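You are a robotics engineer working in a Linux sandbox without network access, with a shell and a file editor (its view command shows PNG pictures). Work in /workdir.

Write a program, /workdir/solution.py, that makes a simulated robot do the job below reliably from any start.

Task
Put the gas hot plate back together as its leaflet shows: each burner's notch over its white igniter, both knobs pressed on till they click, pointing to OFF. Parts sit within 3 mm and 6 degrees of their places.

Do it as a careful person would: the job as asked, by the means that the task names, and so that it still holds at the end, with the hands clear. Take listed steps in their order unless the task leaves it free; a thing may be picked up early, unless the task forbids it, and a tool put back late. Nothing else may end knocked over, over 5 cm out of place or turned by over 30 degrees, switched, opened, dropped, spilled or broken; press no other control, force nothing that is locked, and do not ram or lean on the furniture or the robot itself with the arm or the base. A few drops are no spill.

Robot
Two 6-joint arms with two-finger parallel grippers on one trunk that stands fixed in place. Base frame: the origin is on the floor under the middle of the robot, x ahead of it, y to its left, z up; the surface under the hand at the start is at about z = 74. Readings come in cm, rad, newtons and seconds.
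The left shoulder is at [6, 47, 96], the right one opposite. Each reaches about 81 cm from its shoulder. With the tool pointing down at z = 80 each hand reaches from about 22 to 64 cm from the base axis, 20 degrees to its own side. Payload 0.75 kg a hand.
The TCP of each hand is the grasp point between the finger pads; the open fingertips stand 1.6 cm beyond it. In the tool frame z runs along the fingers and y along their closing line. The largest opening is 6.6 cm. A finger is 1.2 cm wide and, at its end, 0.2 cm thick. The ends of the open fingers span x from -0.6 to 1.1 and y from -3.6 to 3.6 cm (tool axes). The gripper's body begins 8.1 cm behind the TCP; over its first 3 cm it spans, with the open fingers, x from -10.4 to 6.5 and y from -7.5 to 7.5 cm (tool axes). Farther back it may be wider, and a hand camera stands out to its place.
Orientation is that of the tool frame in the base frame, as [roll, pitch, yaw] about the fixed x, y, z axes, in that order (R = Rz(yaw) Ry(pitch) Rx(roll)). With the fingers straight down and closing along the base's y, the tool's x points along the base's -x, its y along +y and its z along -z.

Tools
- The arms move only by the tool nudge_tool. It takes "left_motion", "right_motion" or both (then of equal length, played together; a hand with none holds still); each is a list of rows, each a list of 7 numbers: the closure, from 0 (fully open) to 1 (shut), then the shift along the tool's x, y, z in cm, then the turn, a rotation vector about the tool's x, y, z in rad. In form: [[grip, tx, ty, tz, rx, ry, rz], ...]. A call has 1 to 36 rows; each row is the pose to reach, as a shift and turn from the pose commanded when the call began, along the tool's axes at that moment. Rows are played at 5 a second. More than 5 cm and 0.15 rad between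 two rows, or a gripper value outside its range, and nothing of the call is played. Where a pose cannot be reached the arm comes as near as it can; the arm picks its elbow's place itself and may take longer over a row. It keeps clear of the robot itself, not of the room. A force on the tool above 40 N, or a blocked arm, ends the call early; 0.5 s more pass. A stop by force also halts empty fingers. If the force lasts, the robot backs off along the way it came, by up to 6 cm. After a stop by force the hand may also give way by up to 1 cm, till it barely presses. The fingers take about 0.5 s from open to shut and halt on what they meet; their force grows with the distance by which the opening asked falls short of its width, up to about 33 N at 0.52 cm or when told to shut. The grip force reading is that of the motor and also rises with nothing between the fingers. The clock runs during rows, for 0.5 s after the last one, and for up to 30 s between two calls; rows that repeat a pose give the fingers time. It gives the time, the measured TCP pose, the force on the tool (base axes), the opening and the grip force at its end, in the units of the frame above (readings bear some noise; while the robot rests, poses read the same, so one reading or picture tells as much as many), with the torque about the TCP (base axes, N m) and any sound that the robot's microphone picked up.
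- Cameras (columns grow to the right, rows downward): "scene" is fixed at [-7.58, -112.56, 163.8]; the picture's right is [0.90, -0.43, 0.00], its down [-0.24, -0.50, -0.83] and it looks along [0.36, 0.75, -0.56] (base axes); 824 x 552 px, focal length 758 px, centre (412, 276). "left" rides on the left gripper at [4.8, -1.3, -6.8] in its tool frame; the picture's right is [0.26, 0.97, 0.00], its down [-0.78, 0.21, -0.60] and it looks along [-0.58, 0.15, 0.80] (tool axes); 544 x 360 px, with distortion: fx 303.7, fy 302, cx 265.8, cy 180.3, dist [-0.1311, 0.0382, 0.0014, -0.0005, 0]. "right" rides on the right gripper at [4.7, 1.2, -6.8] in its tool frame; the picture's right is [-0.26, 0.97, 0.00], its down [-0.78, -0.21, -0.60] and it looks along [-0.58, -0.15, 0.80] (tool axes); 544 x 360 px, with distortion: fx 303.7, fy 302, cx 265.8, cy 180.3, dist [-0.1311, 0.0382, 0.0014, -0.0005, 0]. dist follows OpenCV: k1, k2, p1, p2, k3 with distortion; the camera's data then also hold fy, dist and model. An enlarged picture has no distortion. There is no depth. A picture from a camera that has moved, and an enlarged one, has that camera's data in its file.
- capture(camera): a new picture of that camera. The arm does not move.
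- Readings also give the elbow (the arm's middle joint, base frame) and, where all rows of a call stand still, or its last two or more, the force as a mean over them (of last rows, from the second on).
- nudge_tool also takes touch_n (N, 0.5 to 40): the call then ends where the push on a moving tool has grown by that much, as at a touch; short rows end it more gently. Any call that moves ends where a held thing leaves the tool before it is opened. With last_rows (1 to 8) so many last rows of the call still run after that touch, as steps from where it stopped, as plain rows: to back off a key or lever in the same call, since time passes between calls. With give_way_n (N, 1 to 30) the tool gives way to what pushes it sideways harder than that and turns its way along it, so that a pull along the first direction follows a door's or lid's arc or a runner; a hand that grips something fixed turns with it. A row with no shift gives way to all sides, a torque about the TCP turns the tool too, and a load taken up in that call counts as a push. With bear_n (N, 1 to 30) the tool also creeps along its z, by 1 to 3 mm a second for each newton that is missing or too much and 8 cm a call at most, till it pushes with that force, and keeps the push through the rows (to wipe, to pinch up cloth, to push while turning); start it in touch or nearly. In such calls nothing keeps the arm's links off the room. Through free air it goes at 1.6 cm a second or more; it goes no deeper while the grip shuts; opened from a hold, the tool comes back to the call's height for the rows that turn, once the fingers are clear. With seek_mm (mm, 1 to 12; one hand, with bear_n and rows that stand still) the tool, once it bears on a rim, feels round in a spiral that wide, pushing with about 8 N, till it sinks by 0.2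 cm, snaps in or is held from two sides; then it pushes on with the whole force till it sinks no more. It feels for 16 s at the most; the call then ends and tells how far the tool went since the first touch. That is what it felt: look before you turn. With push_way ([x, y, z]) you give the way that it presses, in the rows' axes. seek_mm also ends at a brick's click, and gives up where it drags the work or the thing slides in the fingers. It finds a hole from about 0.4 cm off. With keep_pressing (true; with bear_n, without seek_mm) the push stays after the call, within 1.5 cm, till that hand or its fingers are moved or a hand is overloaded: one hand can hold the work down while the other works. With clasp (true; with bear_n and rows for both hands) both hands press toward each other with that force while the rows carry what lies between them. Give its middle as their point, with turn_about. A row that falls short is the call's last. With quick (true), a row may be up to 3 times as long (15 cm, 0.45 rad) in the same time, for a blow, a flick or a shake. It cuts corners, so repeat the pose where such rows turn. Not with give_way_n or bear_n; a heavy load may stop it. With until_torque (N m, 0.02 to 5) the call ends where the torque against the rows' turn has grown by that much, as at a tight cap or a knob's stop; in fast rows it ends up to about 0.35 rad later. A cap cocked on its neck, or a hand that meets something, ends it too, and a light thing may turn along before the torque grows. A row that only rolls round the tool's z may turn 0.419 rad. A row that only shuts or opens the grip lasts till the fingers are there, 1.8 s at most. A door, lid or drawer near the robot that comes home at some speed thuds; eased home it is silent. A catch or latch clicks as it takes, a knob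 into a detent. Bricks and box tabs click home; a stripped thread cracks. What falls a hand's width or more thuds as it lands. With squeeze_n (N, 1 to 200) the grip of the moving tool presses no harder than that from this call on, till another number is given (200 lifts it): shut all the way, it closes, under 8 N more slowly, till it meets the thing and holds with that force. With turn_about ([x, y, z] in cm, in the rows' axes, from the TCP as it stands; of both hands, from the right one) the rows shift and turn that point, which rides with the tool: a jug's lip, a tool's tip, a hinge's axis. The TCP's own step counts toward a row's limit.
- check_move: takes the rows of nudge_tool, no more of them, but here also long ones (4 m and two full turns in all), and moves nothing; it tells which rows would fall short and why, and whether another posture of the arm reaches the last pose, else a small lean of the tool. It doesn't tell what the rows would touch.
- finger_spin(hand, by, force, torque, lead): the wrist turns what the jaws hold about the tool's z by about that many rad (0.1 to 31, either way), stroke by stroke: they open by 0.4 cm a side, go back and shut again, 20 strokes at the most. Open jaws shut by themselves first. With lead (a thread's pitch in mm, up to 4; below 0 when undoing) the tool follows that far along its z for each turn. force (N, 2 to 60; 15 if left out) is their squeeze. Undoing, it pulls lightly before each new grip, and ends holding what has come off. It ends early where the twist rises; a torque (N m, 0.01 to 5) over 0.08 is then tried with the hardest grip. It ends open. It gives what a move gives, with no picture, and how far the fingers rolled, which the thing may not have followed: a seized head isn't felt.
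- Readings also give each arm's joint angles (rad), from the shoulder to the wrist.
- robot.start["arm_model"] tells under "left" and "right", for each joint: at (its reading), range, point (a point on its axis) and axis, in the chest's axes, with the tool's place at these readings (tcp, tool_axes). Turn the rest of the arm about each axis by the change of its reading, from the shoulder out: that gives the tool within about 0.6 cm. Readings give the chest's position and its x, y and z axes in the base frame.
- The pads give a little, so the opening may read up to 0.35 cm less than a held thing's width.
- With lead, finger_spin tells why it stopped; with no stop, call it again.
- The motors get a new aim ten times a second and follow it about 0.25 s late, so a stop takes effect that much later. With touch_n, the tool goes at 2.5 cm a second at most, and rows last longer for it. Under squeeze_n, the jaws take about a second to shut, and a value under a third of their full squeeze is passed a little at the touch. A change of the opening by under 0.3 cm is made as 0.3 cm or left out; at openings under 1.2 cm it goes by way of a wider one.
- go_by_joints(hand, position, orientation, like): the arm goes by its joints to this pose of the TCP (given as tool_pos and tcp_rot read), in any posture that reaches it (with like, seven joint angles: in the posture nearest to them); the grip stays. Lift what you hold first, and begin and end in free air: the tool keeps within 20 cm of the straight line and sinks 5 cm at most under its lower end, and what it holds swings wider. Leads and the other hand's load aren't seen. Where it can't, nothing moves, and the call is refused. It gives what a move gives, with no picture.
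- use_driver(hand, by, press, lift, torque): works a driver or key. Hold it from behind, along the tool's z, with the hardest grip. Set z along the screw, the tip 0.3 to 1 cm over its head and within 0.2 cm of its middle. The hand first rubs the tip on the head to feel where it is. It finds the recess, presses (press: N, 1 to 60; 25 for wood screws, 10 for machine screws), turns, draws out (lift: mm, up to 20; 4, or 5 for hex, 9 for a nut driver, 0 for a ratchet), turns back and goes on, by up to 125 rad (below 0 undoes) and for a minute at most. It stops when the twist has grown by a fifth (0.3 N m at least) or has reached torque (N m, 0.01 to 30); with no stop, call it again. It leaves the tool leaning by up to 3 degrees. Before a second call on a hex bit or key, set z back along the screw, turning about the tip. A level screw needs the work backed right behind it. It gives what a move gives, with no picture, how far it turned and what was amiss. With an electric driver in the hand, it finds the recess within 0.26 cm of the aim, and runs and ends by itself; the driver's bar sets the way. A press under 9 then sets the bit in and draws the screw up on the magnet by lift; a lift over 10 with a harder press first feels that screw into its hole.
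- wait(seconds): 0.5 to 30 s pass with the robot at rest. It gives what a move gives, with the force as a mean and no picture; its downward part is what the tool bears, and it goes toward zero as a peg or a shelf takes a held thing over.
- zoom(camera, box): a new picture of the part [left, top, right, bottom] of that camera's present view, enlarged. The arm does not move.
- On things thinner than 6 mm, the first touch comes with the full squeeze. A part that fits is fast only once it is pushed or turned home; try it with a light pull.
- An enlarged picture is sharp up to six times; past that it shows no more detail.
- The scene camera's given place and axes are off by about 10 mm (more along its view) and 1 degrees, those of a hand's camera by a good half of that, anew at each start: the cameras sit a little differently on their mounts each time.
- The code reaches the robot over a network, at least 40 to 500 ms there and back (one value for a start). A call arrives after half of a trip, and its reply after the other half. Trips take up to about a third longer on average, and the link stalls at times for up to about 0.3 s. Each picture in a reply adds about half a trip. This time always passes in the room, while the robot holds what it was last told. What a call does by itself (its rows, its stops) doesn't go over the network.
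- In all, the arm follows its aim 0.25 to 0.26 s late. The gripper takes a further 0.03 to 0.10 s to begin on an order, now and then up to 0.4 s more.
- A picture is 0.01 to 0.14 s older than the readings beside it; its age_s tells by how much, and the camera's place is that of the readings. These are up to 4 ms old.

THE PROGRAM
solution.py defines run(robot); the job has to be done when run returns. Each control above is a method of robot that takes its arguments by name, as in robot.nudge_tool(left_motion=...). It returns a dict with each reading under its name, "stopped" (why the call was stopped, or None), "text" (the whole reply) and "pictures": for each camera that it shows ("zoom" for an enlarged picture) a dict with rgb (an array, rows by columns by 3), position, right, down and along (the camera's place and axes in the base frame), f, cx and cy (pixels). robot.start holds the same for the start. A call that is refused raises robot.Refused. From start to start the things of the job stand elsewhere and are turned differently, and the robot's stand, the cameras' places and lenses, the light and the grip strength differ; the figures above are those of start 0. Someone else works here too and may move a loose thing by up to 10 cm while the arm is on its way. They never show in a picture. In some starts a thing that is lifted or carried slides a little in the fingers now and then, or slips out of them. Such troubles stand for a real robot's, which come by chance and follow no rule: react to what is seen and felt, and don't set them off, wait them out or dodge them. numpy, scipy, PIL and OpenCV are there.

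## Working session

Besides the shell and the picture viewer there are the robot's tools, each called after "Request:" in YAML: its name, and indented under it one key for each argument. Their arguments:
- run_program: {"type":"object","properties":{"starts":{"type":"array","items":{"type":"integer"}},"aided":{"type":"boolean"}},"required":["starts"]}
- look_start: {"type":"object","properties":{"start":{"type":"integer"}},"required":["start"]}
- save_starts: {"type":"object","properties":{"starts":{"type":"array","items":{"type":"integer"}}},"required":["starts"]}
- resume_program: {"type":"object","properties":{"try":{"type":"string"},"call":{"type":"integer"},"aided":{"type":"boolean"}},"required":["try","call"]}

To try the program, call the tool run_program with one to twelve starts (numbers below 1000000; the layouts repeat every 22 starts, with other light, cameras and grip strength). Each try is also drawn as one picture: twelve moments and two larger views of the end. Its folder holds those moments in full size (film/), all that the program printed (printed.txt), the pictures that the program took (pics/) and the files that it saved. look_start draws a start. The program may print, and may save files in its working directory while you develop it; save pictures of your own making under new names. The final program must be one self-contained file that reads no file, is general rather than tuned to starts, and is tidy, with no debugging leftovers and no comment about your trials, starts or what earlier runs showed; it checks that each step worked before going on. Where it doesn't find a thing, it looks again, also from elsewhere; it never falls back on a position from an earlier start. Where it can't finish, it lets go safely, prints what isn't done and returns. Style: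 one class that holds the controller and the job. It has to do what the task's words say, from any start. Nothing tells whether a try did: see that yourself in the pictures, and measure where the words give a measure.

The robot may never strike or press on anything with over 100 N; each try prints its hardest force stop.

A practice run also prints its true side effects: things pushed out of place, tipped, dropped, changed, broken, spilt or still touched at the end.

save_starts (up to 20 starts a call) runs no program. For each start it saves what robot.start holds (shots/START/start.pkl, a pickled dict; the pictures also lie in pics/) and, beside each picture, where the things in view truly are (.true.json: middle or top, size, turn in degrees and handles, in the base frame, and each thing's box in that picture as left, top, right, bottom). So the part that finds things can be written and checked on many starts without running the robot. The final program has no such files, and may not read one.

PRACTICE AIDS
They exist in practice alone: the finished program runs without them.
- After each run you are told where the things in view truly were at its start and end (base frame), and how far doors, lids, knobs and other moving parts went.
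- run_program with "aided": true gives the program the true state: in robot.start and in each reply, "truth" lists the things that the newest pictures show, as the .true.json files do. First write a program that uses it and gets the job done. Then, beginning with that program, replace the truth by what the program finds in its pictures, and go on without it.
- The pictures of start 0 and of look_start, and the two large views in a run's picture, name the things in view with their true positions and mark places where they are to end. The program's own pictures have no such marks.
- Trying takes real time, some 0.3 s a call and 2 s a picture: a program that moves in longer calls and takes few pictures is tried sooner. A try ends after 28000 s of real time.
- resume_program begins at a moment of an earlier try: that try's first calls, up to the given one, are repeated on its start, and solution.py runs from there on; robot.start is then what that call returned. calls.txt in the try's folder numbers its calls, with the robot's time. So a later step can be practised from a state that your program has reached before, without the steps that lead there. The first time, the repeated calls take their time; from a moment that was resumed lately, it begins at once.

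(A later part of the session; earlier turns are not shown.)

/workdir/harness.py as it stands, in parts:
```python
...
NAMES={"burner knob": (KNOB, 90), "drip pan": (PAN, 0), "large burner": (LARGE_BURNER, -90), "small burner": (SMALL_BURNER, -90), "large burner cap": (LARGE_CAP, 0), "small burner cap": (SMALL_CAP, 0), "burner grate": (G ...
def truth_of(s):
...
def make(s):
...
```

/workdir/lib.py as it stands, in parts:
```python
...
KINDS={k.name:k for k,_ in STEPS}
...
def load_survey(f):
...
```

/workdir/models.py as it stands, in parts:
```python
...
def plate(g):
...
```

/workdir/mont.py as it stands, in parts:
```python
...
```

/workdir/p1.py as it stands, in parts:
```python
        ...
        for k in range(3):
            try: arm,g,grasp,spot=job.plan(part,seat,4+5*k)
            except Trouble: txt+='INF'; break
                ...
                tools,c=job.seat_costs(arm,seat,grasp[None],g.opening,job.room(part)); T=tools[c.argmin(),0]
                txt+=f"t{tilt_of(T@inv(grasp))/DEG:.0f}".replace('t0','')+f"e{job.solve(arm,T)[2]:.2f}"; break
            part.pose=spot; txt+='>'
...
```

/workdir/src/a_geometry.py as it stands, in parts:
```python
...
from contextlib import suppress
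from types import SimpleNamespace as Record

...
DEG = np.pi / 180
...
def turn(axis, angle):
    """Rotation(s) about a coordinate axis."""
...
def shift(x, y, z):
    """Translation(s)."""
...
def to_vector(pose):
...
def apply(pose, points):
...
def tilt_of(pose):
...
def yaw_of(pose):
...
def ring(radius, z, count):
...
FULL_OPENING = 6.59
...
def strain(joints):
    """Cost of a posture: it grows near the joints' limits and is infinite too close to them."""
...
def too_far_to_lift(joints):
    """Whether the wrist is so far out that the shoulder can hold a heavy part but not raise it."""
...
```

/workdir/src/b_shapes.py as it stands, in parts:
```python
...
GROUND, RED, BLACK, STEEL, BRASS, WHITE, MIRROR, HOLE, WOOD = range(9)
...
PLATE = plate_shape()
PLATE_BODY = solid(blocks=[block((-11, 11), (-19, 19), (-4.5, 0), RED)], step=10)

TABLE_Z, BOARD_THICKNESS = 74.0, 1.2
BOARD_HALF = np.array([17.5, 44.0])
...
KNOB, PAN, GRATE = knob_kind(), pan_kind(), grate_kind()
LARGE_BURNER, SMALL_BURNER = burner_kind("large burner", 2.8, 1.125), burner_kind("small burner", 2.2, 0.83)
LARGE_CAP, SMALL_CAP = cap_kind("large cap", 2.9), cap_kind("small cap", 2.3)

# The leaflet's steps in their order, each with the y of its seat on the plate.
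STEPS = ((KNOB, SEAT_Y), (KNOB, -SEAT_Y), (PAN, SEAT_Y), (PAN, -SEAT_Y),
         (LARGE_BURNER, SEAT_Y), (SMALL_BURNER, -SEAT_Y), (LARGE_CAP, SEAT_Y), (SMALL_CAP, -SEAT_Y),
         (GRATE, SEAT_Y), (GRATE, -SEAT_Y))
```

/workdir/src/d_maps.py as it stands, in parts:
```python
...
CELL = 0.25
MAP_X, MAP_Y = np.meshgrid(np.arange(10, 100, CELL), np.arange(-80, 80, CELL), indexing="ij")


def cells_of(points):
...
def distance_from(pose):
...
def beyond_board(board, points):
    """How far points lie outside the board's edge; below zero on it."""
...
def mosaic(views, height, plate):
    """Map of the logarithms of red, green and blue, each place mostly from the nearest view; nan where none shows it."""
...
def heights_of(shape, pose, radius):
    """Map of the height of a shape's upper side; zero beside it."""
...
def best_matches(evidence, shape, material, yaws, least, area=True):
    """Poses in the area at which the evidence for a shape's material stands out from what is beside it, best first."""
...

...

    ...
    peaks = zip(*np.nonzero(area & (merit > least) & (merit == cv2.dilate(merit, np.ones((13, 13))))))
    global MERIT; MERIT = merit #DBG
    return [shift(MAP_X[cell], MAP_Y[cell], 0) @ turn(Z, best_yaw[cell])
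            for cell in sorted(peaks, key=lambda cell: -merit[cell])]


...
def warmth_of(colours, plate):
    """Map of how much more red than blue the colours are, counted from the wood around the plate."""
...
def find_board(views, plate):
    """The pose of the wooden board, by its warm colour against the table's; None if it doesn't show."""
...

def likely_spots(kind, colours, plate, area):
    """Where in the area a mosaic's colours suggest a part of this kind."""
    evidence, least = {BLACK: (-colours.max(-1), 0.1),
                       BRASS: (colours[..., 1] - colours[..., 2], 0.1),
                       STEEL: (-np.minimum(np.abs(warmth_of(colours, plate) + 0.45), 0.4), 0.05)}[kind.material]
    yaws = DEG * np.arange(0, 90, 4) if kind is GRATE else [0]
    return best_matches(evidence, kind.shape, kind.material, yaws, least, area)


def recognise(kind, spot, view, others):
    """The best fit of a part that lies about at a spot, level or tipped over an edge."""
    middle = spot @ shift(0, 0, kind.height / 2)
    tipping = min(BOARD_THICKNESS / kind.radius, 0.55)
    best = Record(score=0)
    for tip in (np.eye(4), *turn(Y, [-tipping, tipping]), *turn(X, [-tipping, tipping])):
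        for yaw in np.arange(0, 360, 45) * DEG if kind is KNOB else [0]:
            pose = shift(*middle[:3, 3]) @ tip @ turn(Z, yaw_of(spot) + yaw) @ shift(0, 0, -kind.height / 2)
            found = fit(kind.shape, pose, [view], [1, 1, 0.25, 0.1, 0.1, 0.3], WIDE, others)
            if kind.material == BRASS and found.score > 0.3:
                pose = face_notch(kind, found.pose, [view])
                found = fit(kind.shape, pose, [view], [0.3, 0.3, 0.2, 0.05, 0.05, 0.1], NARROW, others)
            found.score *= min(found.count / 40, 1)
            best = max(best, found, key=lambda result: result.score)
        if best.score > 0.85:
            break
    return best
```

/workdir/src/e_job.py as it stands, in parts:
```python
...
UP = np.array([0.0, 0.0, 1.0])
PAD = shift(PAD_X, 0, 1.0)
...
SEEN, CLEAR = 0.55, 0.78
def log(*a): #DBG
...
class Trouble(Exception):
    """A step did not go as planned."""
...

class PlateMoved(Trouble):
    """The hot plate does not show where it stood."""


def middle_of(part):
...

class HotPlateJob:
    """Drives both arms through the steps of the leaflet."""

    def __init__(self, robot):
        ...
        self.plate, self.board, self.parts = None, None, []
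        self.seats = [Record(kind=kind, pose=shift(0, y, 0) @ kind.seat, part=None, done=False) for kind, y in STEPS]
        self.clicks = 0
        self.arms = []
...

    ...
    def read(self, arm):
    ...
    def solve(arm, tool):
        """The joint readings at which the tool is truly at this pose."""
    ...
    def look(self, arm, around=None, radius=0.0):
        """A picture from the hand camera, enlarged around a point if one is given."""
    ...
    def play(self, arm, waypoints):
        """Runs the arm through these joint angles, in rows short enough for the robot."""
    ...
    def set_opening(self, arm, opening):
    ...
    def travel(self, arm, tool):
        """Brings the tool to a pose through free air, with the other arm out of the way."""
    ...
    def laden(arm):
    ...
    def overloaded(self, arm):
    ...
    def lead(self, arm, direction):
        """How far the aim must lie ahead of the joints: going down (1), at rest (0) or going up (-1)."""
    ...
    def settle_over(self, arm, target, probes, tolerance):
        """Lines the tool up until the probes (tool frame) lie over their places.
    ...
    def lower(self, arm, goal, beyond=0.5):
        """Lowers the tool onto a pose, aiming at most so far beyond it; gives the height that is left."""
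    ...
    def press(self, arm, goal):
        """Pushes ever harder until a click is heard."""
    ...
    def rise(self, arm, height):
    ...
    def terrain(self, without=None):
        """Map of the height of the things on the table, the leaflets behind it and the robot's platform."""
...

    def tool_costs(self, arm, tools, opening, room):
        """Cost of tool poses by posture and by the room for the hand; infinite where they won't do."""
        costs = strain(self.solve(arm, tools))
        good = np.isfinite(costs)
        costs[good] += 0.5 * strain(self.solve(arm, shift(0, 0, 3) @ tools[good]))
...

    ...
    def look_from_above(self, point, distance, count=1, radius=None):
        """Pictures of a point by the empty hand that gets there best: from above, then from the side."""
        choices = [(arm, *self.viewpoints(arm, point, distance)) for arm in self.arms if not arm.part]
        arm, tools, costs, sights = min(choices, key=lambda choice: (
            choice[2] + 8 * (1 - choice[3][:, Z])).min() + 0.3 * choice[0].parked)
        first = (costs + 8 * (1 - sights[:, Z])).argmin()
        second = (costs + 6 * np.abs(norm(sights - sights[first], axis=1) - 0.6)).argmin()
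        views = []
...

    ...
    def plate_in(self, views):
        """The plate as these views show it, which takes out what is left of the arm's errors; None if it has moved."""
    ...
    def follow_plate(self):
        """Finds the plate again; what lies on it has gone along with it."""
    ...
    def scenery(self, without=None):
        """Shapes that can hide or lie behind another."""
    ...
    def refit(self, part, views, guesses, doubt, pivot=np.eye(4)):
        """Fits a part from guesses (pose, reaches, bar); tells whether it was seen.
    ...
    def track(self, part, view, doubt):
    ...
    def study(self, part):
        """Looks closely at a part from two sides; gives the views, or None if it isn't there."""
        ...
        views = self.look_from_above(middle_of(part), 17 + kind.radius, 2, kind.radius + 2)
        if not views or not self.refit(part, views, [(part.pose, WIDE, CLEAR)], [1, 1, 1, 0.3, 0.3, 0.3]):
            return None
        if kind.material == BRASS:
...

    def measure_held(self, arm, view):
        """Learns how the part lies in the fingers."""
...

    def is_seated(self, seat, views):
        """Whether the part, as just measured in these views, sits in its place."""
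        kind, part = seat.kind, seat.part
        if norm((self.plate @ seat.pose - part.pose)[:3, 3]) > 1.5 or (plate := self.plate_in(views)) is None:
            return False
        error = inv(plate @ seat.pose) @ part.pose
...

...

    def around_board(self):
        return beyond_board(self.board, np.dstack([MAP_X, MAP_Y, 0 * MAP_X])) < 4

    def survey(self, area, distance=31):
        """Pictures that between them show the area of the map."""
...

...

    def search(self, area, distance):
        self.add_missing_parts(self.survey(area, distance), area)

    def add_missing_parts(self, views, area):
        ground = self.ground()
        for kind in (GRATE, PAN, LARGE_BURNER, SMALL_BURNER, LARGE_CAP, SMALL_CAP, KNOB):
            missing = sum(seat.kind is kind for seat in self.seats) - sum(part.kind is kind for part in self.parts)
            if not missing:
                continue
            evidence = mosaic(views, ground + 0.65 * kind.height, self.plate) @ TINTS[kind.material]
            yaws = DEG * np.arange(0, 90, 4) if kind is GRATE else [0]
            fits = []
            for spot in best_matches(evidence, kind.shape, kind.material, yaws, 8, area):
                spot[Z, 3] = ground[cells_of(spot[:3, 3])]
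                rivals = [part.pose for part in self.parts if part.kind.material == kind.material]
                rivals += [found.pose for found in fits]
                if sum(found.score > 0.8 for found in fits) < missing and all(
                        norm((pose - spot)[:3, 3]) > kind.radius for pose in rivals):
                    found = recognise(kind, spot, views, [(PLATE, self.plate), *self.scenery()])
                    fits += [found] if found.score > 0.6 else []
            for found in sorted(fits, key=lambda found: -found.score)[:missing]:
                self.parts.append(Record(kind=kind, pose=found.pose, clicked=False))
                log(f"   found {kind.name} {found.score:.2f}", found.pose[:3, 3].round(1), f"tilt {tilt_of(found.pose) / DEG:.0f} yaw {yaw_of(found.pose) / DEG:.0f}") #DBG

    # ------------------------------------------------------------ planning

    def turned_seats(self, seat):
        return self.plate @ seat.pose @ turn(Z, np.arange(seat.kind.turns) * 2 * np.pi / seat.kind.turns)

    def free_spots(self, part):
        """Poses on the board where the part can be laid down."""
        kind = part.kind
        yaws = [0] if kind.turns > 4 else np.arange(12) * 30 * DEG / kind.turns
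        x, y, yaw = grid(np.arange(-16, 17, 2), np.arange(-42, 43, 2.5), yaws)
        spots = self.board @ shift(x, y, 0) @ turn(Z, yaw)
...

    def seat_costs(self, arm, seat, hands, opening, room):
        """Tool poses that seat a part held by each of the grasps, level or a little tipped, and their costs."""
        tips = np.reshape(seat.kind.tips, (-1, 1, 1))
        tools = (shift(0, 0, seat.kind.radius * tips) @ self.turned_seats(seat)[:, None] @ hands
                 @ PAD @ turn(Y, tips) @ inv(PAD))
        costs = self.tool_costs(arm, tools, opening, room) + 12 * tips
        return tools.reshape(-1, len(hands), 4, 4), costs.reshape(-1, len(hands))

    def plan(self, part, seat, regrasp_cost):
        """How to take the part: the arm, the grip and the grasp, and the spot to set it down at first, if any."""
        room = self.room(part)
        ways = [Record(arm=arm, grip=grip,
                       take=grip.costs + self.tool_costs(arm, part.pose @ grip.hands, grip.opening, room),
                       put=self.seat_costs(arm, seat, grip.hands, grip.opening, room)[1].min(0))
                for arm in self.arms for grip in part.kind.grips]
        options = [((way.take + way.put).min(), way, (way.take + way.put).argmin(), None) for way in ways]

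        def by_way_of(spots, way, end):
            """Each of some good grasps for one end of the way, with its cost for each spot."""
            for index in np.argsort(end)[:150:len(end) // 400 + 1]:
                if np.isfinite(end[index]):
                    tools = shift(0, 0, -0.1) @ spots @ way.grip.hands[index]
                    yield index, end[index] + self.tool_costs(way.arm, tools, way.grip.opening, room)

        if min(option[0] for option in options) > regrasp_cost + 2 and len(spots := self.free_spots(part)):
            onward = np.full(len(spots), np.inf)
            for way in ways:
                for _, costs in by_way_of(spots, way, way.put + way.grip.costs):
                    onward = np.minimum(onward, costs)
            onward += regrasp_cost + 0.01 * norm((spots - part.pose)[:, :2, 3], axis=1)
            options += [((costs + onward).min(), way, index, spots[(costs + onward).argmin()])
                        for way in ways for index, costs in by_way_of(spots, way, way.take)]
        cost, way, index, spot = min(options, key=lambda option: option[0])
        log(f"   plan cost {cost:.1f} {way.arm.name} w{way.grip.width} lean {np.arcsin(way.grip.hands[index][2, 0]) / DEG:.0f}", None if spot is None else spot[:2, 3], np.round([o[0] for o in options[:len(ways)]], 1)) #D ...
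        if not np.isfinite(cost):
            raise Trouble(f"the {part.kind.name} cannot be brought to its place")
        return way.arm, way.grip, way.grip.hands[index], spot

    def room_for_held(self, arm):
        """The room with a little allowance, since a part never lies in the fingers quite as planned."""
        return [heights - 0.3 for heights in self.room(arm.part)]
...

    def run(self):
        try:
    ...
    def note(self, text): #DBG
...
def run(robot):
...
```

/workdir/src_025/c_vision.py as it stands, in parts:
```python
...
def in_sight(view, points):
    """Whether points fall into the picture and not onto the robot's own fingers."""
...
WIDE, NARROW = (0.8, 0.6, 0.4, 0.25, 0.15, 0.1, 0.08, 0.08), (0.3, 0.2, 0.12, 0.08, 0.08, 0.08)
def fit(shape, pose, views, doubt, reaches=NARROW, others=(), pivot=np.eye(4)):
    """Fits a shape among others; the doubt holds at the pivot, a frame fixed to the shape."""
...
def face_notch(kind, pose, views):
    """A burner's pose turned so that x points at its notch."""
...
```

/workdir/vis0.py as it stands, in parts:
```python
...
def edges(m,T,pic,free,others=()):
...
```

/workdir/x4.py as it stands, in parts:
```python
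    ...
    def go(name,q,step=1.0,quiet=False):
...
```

```bash
cd /workdir; cat > s2.py <<'EOF'
exec(open('harness.py').read())
exec(open('lib.py').read().split('from mont import mont')[1])
for f in sys.argv[1:]:
    d=load_survey(f); t0=time.time(); plate=d.plate; s=int(re.search(r'start(\d+)',f)[1]); truth=truth_of(s)
    board=find_board(d.views,plate)
    print(f)
    P=np.dstack([MAP_X,MAP_Y,0*MAP_X]); local=apply(inv(board),P)
    area=beyond_board(board,P)<4
    table=local[...,0]>-BOARD_HALF[0]-2.5
    ground=np.maximum(board[Z, 3], heights_of(PLATE_BODY, plate, 23))
    for kind in (GRATE,PAN,LARGE_BURNER,SMALL_BURNER,LARGE_CAP,SMALL_CAP,KNOB):
        col=mosaic(d.views,ground+0.65*kind.height,plate); col[~table]=np.nan
        out=[]
        for spot in likely_spots(kind,col,plate,area&table)[:4 if kind.material==BLACK and kind is not GRATE else 2]:
            spot[2,3]=ground[cells_of(spot[:3,3])]
            T=[t for t in truth if t['name'] in NAMES and norm(np.array(t['centre'][:2])-spot[:2,3])<2.5]
            ok=T and NAMES[T[0]['name']][0] is kind
            middle = spot @ shift(0, 0, kind.height / 2)
            views = [view for view in d.views if in_sight(view, apply(middle, ring(min(kind.radius, 3), 0, 6))).all()]
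            views = sorted(views, key=lambda view: norm((view.pose - spot)[:3, 3]))[:3]
            R=[recognise(kind,spot,v,[(PLATE,plate)]) for v in views]
            txt='/'.join(f"{r.score*100:.0f}" for r in R)
            r=max(R,key=lambda r:r.score) if R else None
            if ok and r and r.score:
                t=T[0]; c=(r.pose@shift(0,0,kind.height/2))[:3,3]
                txt+=f"*d{norm(c-t['centre']):.1f}t{tilt_of(r.pose)/DEG:.0f}/{t['tilt']}"+(f"y{((yaw_of(r.pose)/DEG-t['yaw']-NAMES[t['name']][1])+180/kind.turns)%(360/kind.turns)-180/kind.turns:.0f}" if kind.turns<5 else '')
            elif T: txt+=''.join(w[0] for w in T[0]['name'].split())
            out.append(txt)
        print('  ',kind.name,' '.join(out),f'{time.time()-t0:.0f}s')
EOF
(OMP_NUM_THREADS=1 python s2.py runs/025_start{9,11,7}/survey1.pkl > /tmp/a.txt & OMP_NUM_THREADS=1 python s2.py runs/025_start{1,20}/survey1.pkl runs/024_start0/survey1.pkl > /tmp/b.txt; wait); cat /tmp/a.txt /tmp/b.txt
```

```text
runs/025_start9/survey1.pkl
   grate 96/91*d0.6t0/0y-0 99*d0.5t4/5y0 2s
   drip pan 90/91*d0.7t2/0 80*d0.4t9/0 3s
   large burner 71/83*d0.6t0/0y1 25sb 4s
   small burner 83*d0.4t3/0y1 30/44lb 5s
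   large cap 22/10sbc 23/16bk 11/11bk 83*d0.5t2/0 5s
   small cap 46/41*d1.0t30/39 16/29/29bk 26/24bk 30lbc 6s
   knob 71/66*d0.8t31/30y2 51/23sbc 71/77/52*d0.5t32/30y-0 25lbc 11s
runs/025_start11/survey1.pkl
   grate 99/97*d1.0t1/0y0 87/96*d0.9t5/5y0 3s
   drip pan 82/81/86*d0.9t1/0 90/80/96*d0.5t1/0 3s
   large burner 68*d0.8t2/0y-2 28sb 4s
   small burner 80*d0.7t2/0y-7 29/41lb 5s
   large cap 10bk 100*d0.7t1/0 10bk 47sbc 6s
   small cap 29bk 30bk 94*d0.7t0/0 23lbc 6s
   knob 87*d0.8t32/32y-11 62*d0.7t29/32y9 29/43sbc 39 9s
runs/025_start7/survey1.pkl
   grate 93/94*d1.0t0/0y0 99/98/97*d0.6t5/5y0 2s
   drip pan 100/100*d0.4t0/0 100/100/99*d0.9t1/0 3s
   large burner 87/78*d0.4t2/0y-5 39sb 4s
   small burner 84*d0.8t2/0y-2 44/45/46lb 5s
   large cap 13bk 100/100*d0.6t1/0 53sbc 24bk 5s
   small cap 37bk 100*d0.7t2/0 46/56bk 21/43lbc 6s
   knob 85*d0.4t31/32y2 98/99*d0.7t1/0y-3  36sbc 7s
runs/025_start1/survey1.pkl
   grate 100/99/99*d0.5t0/0y0 99*d0.4t0/0y0 2s
   drip pan 94/84*d0.5t1/0 100/100*d0.2t2/0 3s
   large burner 83*d0.2t25/24y-2 41sb 4s
   small burner 70*d0.5t2/0y-3 41lb 4s
   large cap 100/100*d0.3t2/0 54sbc bk 37bk 5s
   small cap 100/100*d0.3t3/0 bk 50/48bk 27/43lbc 5s
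   knob 92/97*d0.2t1/0y-1 95*d0.3t1/0y0 35/48sbc 58lb 8s
runs/025_start20/survey1.pkl
   grate 97/98*d0.3t0/0y0 99*d0.3t0/0y0 2s
   drip pan 87/99*d0.3t0/0 90/92/98*d0.2t0/0 3s
   large burner 72*d0.4t2/0y-3 19/22sb 4s
   small burner 68/64*d0.2t30/30y2 33lb 4s
   large cap 100*d0.2t1/0 56sbc 28bk 23bk 5s
   small cap 80/100*d0.3t1/0 49/39bk 48bk 25lbc 6s
   knob 88*d0.3t2/0y6 86/91*d0.2t1/0y1 28/49sbc 26 8s
runs/024_start0/survey1.pkl
   grate 99/99*d0.6t0/0y0 bg 2s
   drip pan 100/99/100*d0.6t1/0 93/94*d0.6t1/0 3s
   large burner 77/80*d0.5t2/0y2 27/37sb 4s
   small burner 78/78/76*d0.6t2/0y1 51/40lb 5s
   large cap 100*d0.5t0/0 bk 59sbc bk 5s
   small cap bk 100*d0.5t1/0 44bk 33lbc 6s
   knob  99*d0.6t0/0y-0 91*d0.6t29/29y1 48sbc 7s
```

```bash
cd /workdir; python - <<'EOF'
def sub(f,a,b,n=1):
    s=open(f).read(); assert s.count(a)>=1,(f,a); assert n==0 or s.count(a)==n,(f,a,s.count(a)); open(f,'w').write(s.replace(a,b))
A,B,D,E='src/a_geometry.py','src/b_shapes.py','src/d_maps.py','src/e_job.py'
sub(B,'''# The leaflet's steps''','''KINDS = (GRATE, PAN, LARGE_BURNER, SMALL_BURNER, LARGE_CAP, SMALL_CAP, KNOB)

# The leaflet's steps''')
sub(B,'''TABLE_Z, BOARD_THICKNESS = 74.0, 1.2''','''TABLE_Z, BOARD_THICKNESS, TABLE_BEFORE_BOARD = 74.0, 1.2, 2.5''')
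sub(D,'''MAP_X, MAP_Y = np.meshgrid(np.arange(10, 100, CELL), np.arange(-80, 80, CELL), indexing="ij")
''','''MAP_X, MAP_Y = np.meshgrid(np.arange(10, 100, CELL), np.arange(-80, 80, CELL), indexing="ij")
MAP_POINTS = np.dstack([MAP_X, MAP_Y, 0 * MAP_X])
''')
sub(D,"    global MERIT; MERIT = merit #DBG\n","")
s=open(D).read()
i=s.index('def likely_spots(')
s=s[:i]+'''def likely_spots(kind, colours, plate, area):
    """Where in the area a mosaic's colours suggest a part of this kind."""
    if kind.material == STEEL:
        evidence, least = -np.minimum(np.abs(warmth_of(colours, plate) + 0.45), 0.4), 0.09
    elif kind.material == BRASS:
        evidence, least = colours[..., 1] - colours[..., 2], 0.3
    else:
        evidence, least = -colours.max(-1), 0.4
    yaws = DEG * np.arange(0, 90, 4) if kind is GRATE else [0]
    return best_matches(evidence, kind.shape, kind.material, yaws, least, area)


def recognise(kind, spot, height_doubt, views, others):
    """The best fit, in any one view, of a part that lies about at a spot: level, over an edge or fallen over."""
    middle = spot @ shift(0, 0, kind.height / 2)
    rim = apply(middle, ring(kind.radius, 0, 12))
    views = sorted(views, key=lambda view: norm((view.pose - spot)[:3, 3]) - 30 * in_sight(view, rim).mean())
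    views = [view for view in views[:2] if in_sight(view, rim).mean() > 0.5]
    over_edge = min(1.2 * BOARD_THICKNESS / kind.radius, 0.6)
    best = Record(score=0)
    for tipping, bar in ((0, 1), (over_edge, 0.85), (1.25 if kind is KNOB else over_edge + 0.22, 0.6)):
        ways = np.arange(4) * np.pi / 2 if tipping else [0]
        yaws = np.arange(8) * np.pi / 4 if kind is KNOB else [yaw_of(spot)]
        for view, way, yaw in product(views if best.score < bar else [], ways, yaws):
            pose = shift(*middle[:3, 3]) @ turn(Z, way) @ turn(Y, tipping) @ turn(Z, yaw - way) @ inv(middle) @ spot
            found = fit(kind.shape, pose, [view], [1, 1, height_doubt, 0.1, 0.1, 0.3], WIDE, others)
            if kind.material == BRASS and found.score > 0.3:
                pose = face_notch(kind, found.pose, [view])
                found = fit(kind.shape, pose, [view], [0.3, 0.3, 0.2, 0.05, 0.05, 0.1], NARROW, others)
            found.score *= min(found.count / 40, 1) * (1 - 0.05 * tipping)
            best = max(best, found, key=lambda result: result.score)
    return best


'''
open(D,'w').write(s)
sub(A,"from types import","from itertools import product\nfrom types import")
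s=open(E).read()
i,j=s.index('    def around_board('),s.index('    def survey(')
s=s[:i]+'''    def table_top(self):
        return apply(inv(self.board), MAP_POINTS)[..., X] > -BOARD_HALF[X] - TABLE_BEFORE_BOARD

    def around_board(self, margin=4):
        return beyond_board(self.board, MAP_POINTS) < margin

'''+s[j:]
i,j=s.index('    def search('),s.index('    # ------------------------------------------------------------ planning')
s=s[:i]+'''    def search(self, area, distance):
        self.add_missing_parts(self.survey(area & self.table_top(), distance), area)

    def is_missing(self, kind, pose=None):
        """Whether a part of this kind is still missing, and no known part explains what shows at the pose."""
        rivals = [part for part in self.parts if pose is not None and (part.kind is kind or (
            part.pose[Z, 3] < self.plate[Z, 3] - 1 and max(part.kind.radius, kind.radius) < PAN.radius))]
        return (sum(part.kind is kind for part in self.parts) < sum(seat.kind is kind for seat in self.seats)
                and all(norm((part.pose - pose)[:2, 3]) > kind.radius for part in rivals))

    def add_missing_parts(self, views, area):
        """Adds the parts that the views show; a likely spot that they leave in doubt gets a closer look."""
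        ground, table, spots = self.ground(), self.table_top(), []
        for kind in filter(self.is_missing, KINDS):
            colours = np.where(table[..., None], mosaic(views, ground + 0.65 * kind.height, self.plate), np.nan)
            likely = [spot for spot in likely_spots(kind, colours, self.plate, area & table) if self.is_missing(kind, spot)]
            spots += [(kind, shift(0, 0, ground[cells_of(spot[:3, 3])]) @ spot) for spot in likely[:5]]

        def add(spots, views):
            others = [(PLATE, self.plate), *self.scenery()]
            fits = [(kind, recognise(kind, spot, 1.5 if spot[Z, 3] > ground.min() + 1 else 0.25, views, others))
                    for kind, spot in spots]
            for kind, found in sorted(fits, key=lambda pair: -pair[1].score):
                if found.score > 0.62 and self.is_missing(kind, found.pose):
                    self.parts.append(Record(kind=kind, pose=found.pose, clicked=False))
                    log(f"   found {kind.name} {found.score:.2f}", found.pose[:3, 3].round(1), f"tilt {tilt_of(found.pose) / DEG:.0f} yaw {yaw_of(found.pose) / DEG:.0f}") #DBG

        add(spots, views)
        for kind, spot in spots:
            if self.is_missing(kind, spot):
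                log("   closer look", kind.name, spot[:3, 3]) #DBG
                add([(kind, spot)], self.look_from_above(spot[:3, 3], 20 + kind.radius))

'''+s[j:]
open(E,'w').write(s)
EOF
cat > s2.py <<'EOF'
exec(open('harness.py').read())
exec(open('lib.py').read().split('from mont import mont')[1])
for f in sys.argv[1:]:
    d=load_survey(f); t0=time.time(); s=int(re.search(r'start(\d+)',f)[1]); truth=truth_of(s)
    job=make(s); true=job.parts; job.plate=d.plate; job.parts=[Record(kind=KINDS[n],pose=p) for n,p in d.parts]; n0=len(job.parts)
    job.board=find_board(d.views,d.plate) if not d.parts else d.board
    L=[]; log=lambda *a:L.append(a); job.look_from_above=lambda *a:[]
    KD=KINDS; KINDS=tuple(k for k in (GRATE,PAN,LARGE_BURNER,SMALL_BURNER,LARGE_CAP,SMALL_CAP,KNOB))
    job.add_missing_parts(d.views,job.around_board()); KINDS=KD
    out=[]
    for p,l in zip(job.parts[n0:],L):
        t=min((t for t in true if t.kind is p.kind),key=lambda t:norm((t.pose-p.pose)[:3,3])); e=inv(t.pose)@p.pose
        out.append(f"{''.join(w[0] for w in p.kind.name.split())}{l[0].split()[-1][1:]} d{norm(middle_of(t)-middle_of(p)):.1f}"+(f"t{tilt_of(e)/DEG:.0f}" if tilt_of(e)>5*DEG else '')+(f"y{yaw_of(e)/DEG:.0f}" if p.kind.turns==1 and abs(yaw_of(e))>10*DEG else ''))
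    print(f[5:],len(job.parts),' | '.join(out),[(l[1],l[2].round().tolist()) for l in L if 'closer' in l[0]],f'{time.time()-t0:.0f}s',flush=True)
EOF
(OMP_NUM_THREADS=1 python s2.py runs/025_start{9,11,7,2}/survey1.pkl runs/025_start1/survey{3,4,6}.pkl > /tmp/a.txt & OMP_NUM_THREADS=1 python s2.py runs/025_start{1,20}/survey1.pkl runs/024_start{0,18,7}/survey1.pkl runs/025_start20/survey2.pkl > /tmp/b.txt; wait); cat /tmp/a.txt /tmp/b.txt
```

```text
025_start9/survey1.pkl 10 g.99 d0.6t7 | g.96 d0.6 | sc.91 d0.9 | dp.91 d0.7 | lb.83 d0.6 | sb.83 d0.4 | lc.83 d0.5 | dp.82 d0.5 | k.70 d0.7 | k.69 d0.5t5 [] 15s
025_start11/survey1.pkl 9 lc.00 d0.7 | sc.00 d0.5 | g.99 d1.0 | g.90 d0.7 | dp.90 d0.6 | dp.82 d1.0 | k.80 d0.8y-14 | lb.80 d0.9 | sb.80 d0.7 [('knob', [32.0, -6.0, 75.0]), ('knob', [69.0, -38.0, 75.0])] 15s
025_start7/survey1.pkl 10 dp.00 d0.4 | dp.00 d0.9 | lc.00 d0.6 | sc.00 d0.7 | g.99 d0.6t7 | k.99 d0.7 | g.96 d1.1 | lb.87 d0.4 | sb.84 d0.8 | k.84 d0.4 [] 12s
025_start2/survey1.pkl 10 lc.00 d0.4 | sc.00 d0.2 | k.00 d0.3 | g.99 d0.5t8 | dp.99 d0.5 | g.98 d0.5 | dp.95 d0.3 | lb.86 d0.4 | sb.83 d0.4 | k.79 d0.4y-11 [] 15s
025_start1/survey3.pkl 9 g.75 d26.9 [] 1s
025_start1/survey4.pkl 9 g.87 d27.0 [] 1s
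025_start1/survey6.pkl 9 g.88 d26.9 [] 1s
025_start1/survey1.pkl 10 dp.00 d0.2 | lc.00 d0.3 | sc.00 d0.3 | g.00 d0.5 | g.99 d0.4 | k.97 d0.2 | k.95 d0.3 | dp.94 d0.5 | lb.82 d0.3 | sb.70 d0.5 [] 16s
025_start20/survey1.pkl 10 lc.00 d0.2 | sc.00 d0.3 | g.99 d0.3 | dp.99 d0.3 | g.97 d0.3 | dp.92 d0.2 | k.91 d0.2 | k.88 d0.3 | lb.72 d0.2y-173 | sb.65 d0.2 [] 13s
024_start0/survey1.pkl 10 dp.00 d0.6 | lc.00 d0.5 | sc.00 d0.5 | k.00 d0.5 | g.99 d0.6 | g.98 d0.6 | dp.94 d0.6 | lb.80 d0.5 | k.79 d0.5y178 | sb.78 d0.6 [] 12s
024_start18/survey1.pkl 10 dp.00 d0.3 | sc.00 d0.1 | g.99 d0.4 | g.98 d0.2 | dp.97 d0.3 | k.96 d0.2 | lc.93 d0.3 | k.91 d0.3 | sb.78 d0.2 | lb.73 d0.3 [] 16s
024_start7/survey1.pkl 10 dp.00 d0.4 | dp.00 d0.9 | lc.00 d0.6 | sc.00 d0.7 | k.00 d0.7 | g.98 d0.6t8 | g.95 d1.0 | lb.85 d0.5 | sb.79 d0.7 | k.77 d0.5 [] 12s
025_start20/survey2.pkl 10 sb.82 d0.2 [] 2s
```

```bash
cd /workdir; python - <<'EOF'
def sub(f,a,b,n=1):
    s=open(f).read(); assert s.count(a)>=1,(f,a); assert n==0 or s.count(a)==n,(f,a,s.count(a)); open(f,'w').write(s.replace(a,b))
A,B,D,E='src/a_geometry.py','src/b_shapes.py','src/d_maps.py','src/e_job.py'
sub(E,'''        if not views or not self.refit(part, views, [(part.pose, WIDE, CLEAR)], [1, 1, 1, 0.3, 0.3, 0.3]):
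''','''        guesses = [(part.pose @ turn(Z, flip), WIDE, 1) for flip in ((0, np.pi) if kind is KNOB else (0,))]
        if not views or not self.refit(part, views, guesses, [1, 1, 1, 0.3, 0.3, 0.3]):
''')
sub(E,'''        self.seats = [Record(kind=kind, pose=shift(0, y, 0) @ kind.seat, part=None, done=False) for kind, y in STEPS]
''','''        self.seats = [Record(kind=kind, pose=shift(0, y, 0) @ kind.seat, part=None, done=False, failed_grasps=[])
                      for kind, y in STEPS]
''')
sub(E,'''    def tool_costs(self, arm, tools, opening, room):
        """Cost of tool poses by posture and by the room for the hand; infinite where they won't do."""
        costs = strain(self.solve(arm, tools))
''','''    def tool_costs(self, arm, tools, opening, room, overload=0.0):
        """Cost of tool poses by posture and by the room for the hand; infinite where they won't do."""
        joints = self.solve(arm, tools)
        costs = strain(joints) + np.where(too_far_to_lift(joints), overload, 0)
''')
sub(E,'''        first = (costs + 8 * (1 - sights[:, Z])).argmin()
''','''        costs = costs + 4 * np.maximum(sights[:, X], 0) * (point[X] < self.board[X, 3] - 0.8 * BOARD_HALF[X])
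        first = (costs + 8 * (1 - sights[:, Z])).argmin()
''')
sub(E,'''        """Pictures of a point by the empty hand that gets there best: from above, then from the side."""
''','''        """Pictures of a point by the empty hand that gets there best: from above, then from the side.

        Near the table's edge the camera keeps to the robot's side, so that the dark floor isn't behind the point.
        """
''')
s=open(E).read()
i,j=s.index('    def seat_costs('),s.index('    def run(self):')
s=s[:i]+'''    def seat_costs(self, arm, seat, hands, opening, room):
        """Tool poses that seat a part held by each of the grasps, level or a little tipped, and their costs."""
        tips = np.reshape(seat.kind.tips, (-1, 1, 1))
        tools = (shift(0, 0, seat.kind.radius * tips) @ self.turned_seats(seat)[:, None] @ hands
                 @ PAD @ turn(Y, tips) @ inv(PAD))
        costs = self.tool_costs(arm, tools, opening, room, 2 * (seat.kind is GRATE)) + 12 * tips
        return tools.reshape(-1, len(hands), 4, 4), costs.reshape(-1, len(hands))

    def take_costs(self, arm, seat, grip, room):
        """Cost of each grasp of a grip on the seat's part as it lies; those like a failed one cost more."""
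        part = seat.part
        tools, (up, hover) = part.pose @ grip.hands, approach(part, grip)
        overload = 30 * (part.kind is GRATE and not self.is_near(seat))
        costs = grip.costs + np.maximum(self.tool_costs(arm, tools, grip.opening, room, overload),
                                        self.tool_costs(arm, shift(*hover * up) @ tools, FULL_OPENING, room))
        for failed_arm, tool in seat.failed_grasps:
            likeness = np.exp(-norm(to_vector(inv(tool) @ tools) * [0.2, 0.2, 0.2, 2, 2, 2], axis=1) ** 2)
            costs += 8 * likeness * (failed_arm is arm)
        return costs

    def plan(self, seat, regrasp_cost):
        """How to take a seat's part: the arm, the grip and the grasp, and the spot to set it down at first, if any."""
        part = seat.part
        room = self.room(part)
        ways = [Record(arm=arm, grip=grip, take=self.take_costs(arm, seat, grip, room),
                       put=self.seat_costs(arm, seat, grip.hands, grip.opening, room)[1].min(0))
                for arm in self.arms for grip in part.kind.grips]
        options = [((way.take + way.put).min(), way, (way.take + way.put).argmin(), None) for way in ways]

        def by_way_of(spots, way, end):
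            """Each of some good grasps for one end of the way, with its cost for each spot."""
            for index in np.argsort(end)[:150:len(end) // 400 + 1]:
                if np.isfinite(end[index]):
                    tools = shift(0, 0, -0.1) @ spots @ way.grip.hands[index]
                    yield index, end[index] + self.tool_costs(
                        way.arm, tools, way.grip.opening, room, 30 * (part.kind is GRATE))

        if min(option[0] for option in options) > regrasp_cost + 2 and len(spots := self.free_spots(part)):
            onward = np.full(len(spots), np.inf)
            for way in ways:
                for _, costs in by_way_of(spots, way, way.put + way.grip.costs):
                    onward = np.minimum(onward, costs)
            onward += regrasp_cost + 0.01 * norm((spots - part.pose)[:, :2, 3], axis=1)
            options += [((costs + onward).min(), way, index, spots[(costs + onward).argmin()])
                        for way in ways for index, costs in by_way_of(spots, way, way.take)]
        cost, way, index, spot = min(options, key=lambda option: option[0])
        log(f"   plan cost {cost:.1f} {way.arm.name} w{way.grip.width} lean {np.arcsin(way.grip.hands[index][2, 0]) / DEG:.0f}", None if spot is None else spot[:2, 3], np.round([o[0] for o in options[:len(ways)]], 1)) #DBG
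        if not np.isfinite(cost):
            raise Trouble(f"the {part.kind.name} cannot be brought to its place")
        return way.arm, way.grip, way.grip.hands[index], spot

    def room_for_held(self, arm):
        """The room with a little allowance, since a part never lies in the fingers quite as planned."""
        return [heights - 0.3 for heights in self.room(arm.part)]

    @staticmethod
    def best_for_held(arm, tools, costs):
        """The held part's pose at the best of these tool poses."""
        if not np.isfinite(costs).any():
            raise Trouble(f"the {arm.part.kind.name} cannot be put down as it is held")
        return tools.reshape(-1, 4, 4)[costs.argmin()] @ inv(arm.grasp)

    # ------------------------------------------------------------ handling

    def pick(self, arm, part, grip, grasp):
        """Takes a part with the tool at this pose in its frame, and lifts it."""
        kind = part.kind
        arm.up, hover = approach(part, grip)

        def target():
            view = self.look(arm, middle_of(part), kind.radius + 1.5)
            if not self.track(part, view, [0.3, 0.3, 0.1, 0.004, 0.004, 0.03]):
                raise Moved(f"the {kind.name} is no longer where it lay")
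            return shift(*hover * arm.up) @ part.pose @ grasp

        self.travel(arm, shift(0, 0, 1.5) @ shift(*hover * arm.up) @ part.pose @ grasp)
        goal = shift(*-hover * arm.up) @ self.settle_over(arm, target, PAD[None, :3, 3], 0.14)
        self.set_opening(arm, grip.opening)
        if self.lower(arm, goal) > 0.35:
            raise Trouble(f"the fingers did not get down around the {kind.name}")
        log("   at grasp", to_vector(inv(goal) @ self.tool(arm)).round(3)) #DBG
        slip = to_vector(inv(self.tool(arm) @ PAD) @ goal @ PAD) * [1, 0, 1, 0, 1, 0]
        self.set_opening(arm, 0)
        log("   width", arm.width) #DBG
        if abs(arm.width - grip.width) > 0.45:
            raise Trouble(f"the fingers did not close on the {kind.name}")
        arm.part, arm.grip, arm.planned, arm.grasp, arm.slip, arm.up = part, grip, grasp, grasp, slip, UP
        part.clicked = False
        self.rise(arm, 3)
        self.measure_held(arm, self.look(arm))

    def hold_over(self, arm, seat):
        """Lines the held part up just over its seat; gives the tool pose that seats it."""
        kind = seat.kind
        hover = kind.entry + 0.8
        choices = self.seat_costs(arm, seat, arm.grasp[None], arm.grip.opening, self.room_for_held(arm))
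        place = inv(self.plate) @ self.best_for_held(arm, *choices)
        log(f"   place tip {tilt_of(place) / DEG:.0f}", self.solve(arm, self.plate @ place @ arm.grasp).round(2)) #DBG

        def target():
            view = self.look(arm)
            self.measure_held(arm, view)
            plate = self.plate_in([view])
            if plate is None:
                raise Moved("the hot plate is no longer where it stood")
            return shift(0, 0, hover) @ plate @ place @ arm.grasp

        if not (self.overloaded(arm) and self.is_near(seat)):
            self.travel(arm, shift(0, 0, hover + 2.5) @ self.plate @ place @ arm.grasp)
        radius = kind.radius if kind.turns <= 4 else 0
        probes = apply(inv(arm.grasp), ring(radius, 0, 4))
        return shift(0, 0, -hover) @ self.settle_over(arm, target, probes, 0.07 + 0.005 * radius)

    def put_on(self, arm, seat):
        """Sets the held part into its seat and lets go."""
        part = arm.part
        for _ in range(2):
            try:
                goal = self.hold_over(arm, seat)
            except Moved:
                self.follow_plate()
                goal = self.hold_over(arm, seat)
            clicks = self.clicks
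            if self.lower(arm, goal, 0.7) < 0.28:
                if seat.kind is KNOB and self.clicks == clicks:
                    self.press(arm, goal)
                part.clicked = self.clicks > clicks
                self.release(arm)
                part.pose = self.plate @ seat.pose @ turn(Z, yaw_of(inv(self.plate @ seat.pose) @ part.pose))
                return
            log("   NOT IN") #DBG
            self.rise(arm, 2.5)
        raise Trouble(f"the {seat.kind.name} does not go into its place")

    def lay_down(self, arm, spot=None):
        """Lays the held part on the board, on the nearest free spot if none is given."""
        if spot is None:
            tools = self.free_spots(arm.part) @ arm.grasp
            costs = self.tool_costs(arm, tools, arm.grip.opening, self.room_for_held(arm), 30 * self.laden(arm))
            spot = self.best_for_held(arm, tools, costs + 0.1 * norm((tools - self.tool(arm))[:, :2, 3], axis=1))
        goal = spot @ arm.grasp
        self.travel(arm, shift(0, 0, 4) @ goal)
        self.settle_over(arm, lambda: shift(0, 0, 1.5) @ goal, PAD[None, :3, 3], 0.4)
        self.lower(arm, shift(0, 0, -0.1) @ goal)
        self.release(arm)

    def set_down_here(self, arm):
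        """Lowers the held part onto whatever lies under it."""
        points = apply(self.tool(arm) @ inv(arm.grasp), arm.part.kind.shape.edges[:, :3])
        gap = (points[:, Z] - self.terrain()[cells_of(points)]).min()
        self.lower(arm, shift(0, 0, -max(gap, 0)) @ self.tool(arm))

    def note_release(self, arm):
        arm.part.pose, arm.part = self.tool(arm) @ inv(arm.grasp), None

    def release(self, arm):
        """Takes the push out of the joints, lets go and draws the hand back."""
        opening = arm.grip.opening if arm.part else arm.width + 1
        if arm.part:
            self.note_release(arm)
        with suppress(Stopped):
            self.play(arm, [arm.joints + self.lead(arm, 0)])
        self.set_opening(arm, opening)
        self.rise(arm, 4)
        self.set_opening(arm, FULL_OPENING)
        arm.up = UP

    def recover(self):
        """Leaves both hands empty, open and in free air."""
        for arm in self.arms:
            if arm.part and arm.width < arm.grip.width - 0.6:
                self.note_release(arm)
            with suppress(Trouble, self.robot.Refused):
                if arm.part and not self.overloaded(arm):
                    self.lay_down(arm)
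            with suppress(Trouble, self.robot.Refused):
                if arm.part:
                    self.set_down_here(arm)
            with suppress(Trouble, self.robot.Refused):
                if arm.opening < FULL_OPENING:
                    self.release(arm)

    # ------------------------------------------------------------ the steps

    def find_part(self, seat):
        """Gives the seat the nearest part of its kind, measured afresh; returns the views, or None if there is none."""
        lost_at = None
        for distance in (27, 31, 24, 34, None):
            free = [part for part in self.parts if part.kind is seat.kind
                    and all(other is seat or other.part is not part for other in self.seats)]
            if free:
                seat.part = min(free, key=lambda part: norm((part.pose - self.plate @ seat.pose)[:3, 3]))
                if views := self.study(seat.part):
                    return views
                lost_at = seat.part.pose if distance == 27 else None
                self.parts = [part for part in self.parts if part is not seat.part]
            if lost_at is not None:
                self.search(distance_from(lost_at) < 11 + seat.kind.radius, distance)
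            elif distance:
                self.search(self.around_board(4 if distance > 26 else 8), distance)
            lost_at = None
        return None

    def check(self, arm, seat):
        """Whether the picture from where the hand let go shows the part in its seat."""
        view = self.look(arm)
        return self.track(seat.part, view, [0.3, 0.3, 0.3, 0.04, 0.04, 0.06]) and self.is_seated(seat, [view])

    def install(self, seat):
        """Carries out one step of the leaflet, trying again after any trouble; tells whether it is done."""
        regrasp_cost = 4
        for _ in range(9):
            try:
                views = self.find_part(seat)
                if not views:
                    print(f"No {seat.kind.name} was found.")
                    return False
                if self.is_seated(seat, views):
                    return True
                arm, grip, grasp, spot = self.plan(seat, regrasp_cost)
                seat.failed_grasps.append((arm, seat.part.pose @ grasp))
                self.pick(arm, seat.part, grip, grasp)
                seat.failed_grasps.pop()
                if spot is not None:
                    self.lay_down(arm, spot)
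                    regrasp_cost += 5
                    continue
                self.put_on(arm, seat)
                if self.check(arm, seat):
                    return True
                self.note("check failed") #DBG
            except (Trouble, self.robot.Refused) as trouble:
                print(f"Trying again: {trouble}.")
                log(f"   TROUBLE {trouble}") #DBG
                self.recover()
        return False

'''+s[j:]
open(E,'w').write(s)
sub(E,'''class PlateMoved(Trouble):
    """The hot plate does not show where it stood."""
''','''class Moved(Trouble):
    """A thing does not show where it was."""
''')
sub(E,'''class HotPlateJob:''','''def approach(part, grip):
    """The direction from which the hand comes down on a part, and how far off it lines up."""
    return part.pose[:3, Z] if tilt_of(part.pose) > 10 * DEG else UP, part.kind.height + 1 - min(grip.low, 1)


class HotPlateJob:''')
sub(E,'''    def is_seated(self, seat, views):''','''    def is_near(self, seat):
        return norm((self.plate @ seat.pose - seat.part.pose)[:3, 3]) < 3

    def is_seated(self, seat, views):''')
sub(E,'''        if norm((self.plate @ seat.pose - part.pose)[:3, 3]) > 1.5 or (plate := self.plate_in(views)) is None:
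''','''        if not self.is_near(seat) or (plate := self.plate_in(views)) is None:
''')
sub('p1.py','job.plan(part,seat,4+5*k)','job.plan(seat,4+5*k)')
sub('p1.py','''e{job.solve(arm,T)[2]:.2f}"''','''e{job.solve(arm,T)[2]:.2f}"+('!' if part.kind is GRATE and too_far_to_lift(job.solve(arm,T)) else '')''')
EOF
(OMP_NUM_THREADS=1 python p1.py 0 1 2 3 4 5 6 7 8 9 10 > /tmp/p1a.txt &  OMP_NUM_THREADS=1 python p1.py 11 12 13 14 15 16 17 18 19 20 21 > /tmp/p1b.txt; wait); cat /tmp/p1a.txt /tmp/p1b.txt
```

```text
0 1.8lL28e1.18 0.6rL13e1.41 1.4lL21e1.07 0.7rL10e1.31 4.1lL31t3e0.94 3.7rL40e1.07 3.6lL37e1.05 2.0rL28e1.18 2.4lL28e1.08 1.2rL19e1.28 3s
1 9.0rL4>3.8rL46e0.94 0.9rL10e1.29 8.4lL41e0.68 0.8rL16e1.24 14.3lL16>9.7rL46t3e0.69 5.7rL19t6e0.93 8.7rL43t6e0.73 2.4rL31e1.12 15.3lL13>9.4lL46e0.78! 1.5rL22e1.20 4s
2 1.0lL4e1.17 4.6rsL34e1.64 1.0lL18e1.41 1.0rL18e1.29 5.8lL19e1.14 4.4rL31e1.12 1.7lL22e1.21 2.3rL31e1.13 1.1lL19e1.38 1.5rL22e1.22 3s
3 4.5lsL34e1.16 1.0rL22e1.18 1.7lL27e1.06 1.4rL24e1.09 4.0lL40e0.95 3.2rL40e1.03 3.8lL40e1.00 3.4rL37e0.99 3.6lL31e1.04 2.5rL31e1.12 3s
4 7.1lL28>1.8lL19e1.15 4.8rsL37e1.01 1.1lL18e1.20 0.8rL18e1.42 4.3lL31e1.05 6.9rL31>0.9rL19e1.21 3.3lL31e1.02 1.8rL22e1.29 1.7lL25e1.18 1.2rL13e1.37 4s
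5 0.9lL4e1.27 0.8rL10e1.27 1.5lL24e1.41 1.3rL21e1.35 1.6lL31e1.29 1.7rL22e1.05 1.8lL25e1.22 2.0rL28e1.18 1.2lL19e1.33 1.4rL19e1.23 3s
6 5.7lL25e0.85 2.4rL10e0.94 3.2lL39e0.96 1.4rL24e1.09 10.0lL46t3e0.83 2.9rL37e0.98 6.0lL43t6e0.90 3.4rL37e1.00 8.3lL34e0.79! 2.9rL28e1.06 3s
7 4.5rL28e0.86 13.3lsL46e0.70 0.5rL10e1.39 0.9lL18e1.42 6.0lL46e0.80 4.0rL40e0.91 2.6rL28e1.34 2.5lL28e1.36 1.0rL7e1.44 1.3lL4e1.23 4s
8 2.9lL13e0.91 0.7rL10e1.55 1.2lL21e1.12 1.4rL24e1.43 4.7lL22t6e0.82 1.1rL22e1.32 3.8lL28t6e1.00 2.5rL28e1.38 2.4lL28e1.06 1.0rL13e1.38 3s
9 4.7lsL31e1.53 8.2lL40>1.4rL16e1.05 1.5lL24e1.32 0.9rL18e1.40 6.8lL19>1.7lL31e1.13 1.2rL16e1.18 2.8lL31e1.15 7.8rL46e1.44 1.6lL22e1.20 1.2rL7e1.32 4s
10 1.2lL7e1.21 9.3rsL31>1.0rL19e1.13 1.2lL18e1.31 1.3rL21e1.13 5.6lL19t3e0.93 2.9rL31e0.90 2.2lL28e1.11 3.2rL37e1.03 1.5lL22e1.18 2.3rL28e1.04 3s
11 5.3rsL37e1.16 3.4rsL19e1.52 1.4lL24e1.13 0.7rL16e1.35 2.8lL37e1.01 6.5rL22>1.3rL25e1.14 3.2lL37e1.04 2.4rL28e1.20 2.5lL31e1.05 1.7rL19e1.21 4s
12 8.0lsL13>1.4lL28e1.12 0.6rL7e1.31 1.5lL24e1.16 1.7rL24e1.36 3.2lL37e1.04 3.5rL37e1.09 3.8lL28t6e1.01 2.4rL31e1.36 2.4lL31e1.15 1.1rL10e1.39 4s
13 4.8rsL37e1.15 2.8rsL10e1.43 3.9lL41e0.91 0.8rL16e1.40 4.5rL40e0.89 6.7rL22>1.1rL22e1.19 4.5rL40t3e0.98 1.9rL25e1.23 8.4lL46e0.83! 1.2rL16e1.30 4s
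14 1.5rL28e1.10 1.3rL13e1.64 5.2lL41e0.85 0.6rL13e1.42 4.4rL40e0.95 3.7rL40e1.09 3.7rL40e1.01 2.8rL28e1.37 9.5lL7>4.2rL40e1.07 1.2rL19e1.39 3s
15 3.0lsL22e1.30 5.1rsL4e0.95 1.2lL21e1.14 1.3rL21e1.38 6.9lL37e0.99 1.6rL28e1.15 3.0lL34e1.03 2.1rL28e1.15 2.4lL25e1.09 1.7rL22e1.24 3s
16 4.7lsL28e0.99 1.3rL7e1.28 1.3lL24e1.15 1.3rL21e1.37 4.2lL37e1.00 2.4rL31e1.05 3.1lL37e1.05 2.5rL22e1.01 2.3lL31e1.07 1.3rL19e1.19 3s
17 1.5lL19e1.63 2.9lL28e0.86 0.7lL16e1.38 2.1rL30e1.06 6.5lL22>1.0lL19e1.13 4.4rL40e0.87 2.8lL31e1.33 4.2rL43e1.00 1.4lL10e1.23 3.3rL43e1.08 3s
18 2.6lL22e0.98 0.5rL7e1.41 1.8lL27e1.07 0.9rL18e1.41 3.2lL40e1.00 3.1rL37e1.09 3.7lL40e1.00 2.5rL31e1.33 3.0lL34e1.09 1.1rL16e1.30 3s
19 0.7lL1e1.52 4.2lsL34e1.14 2.0lL27e1.41 1.1rL21e1.18 6.6lL4e0.79 3.7rL22t6e0.90 1.4lL16e1.29 4.3rL25t6e0.99 1.0lL7e1.43 1.8rL28e1.16 3s
20 3.2rsL25e1.18 2.5rsL7e1.51 3.0lL36e0.97 0.9rL16e1.37 4.9rL40e0.88 3.9rL43e1.20 4.2rL43e0.99 2.2rL25e1.31 6.5lL46e0.92! 1.1rL13e1.30 3s
21 0.9lL7e1.27 7.1rsL16e0.94 0.6lL13e1.28 1.8rL24e1.02 7.2lL28>1.4lL28e1.13 4.6rL40e0.93 2.2lL28e1.13 3.8rL40e0.98 1.5lL19e1.21 3.0rL40e1.08 3s
```

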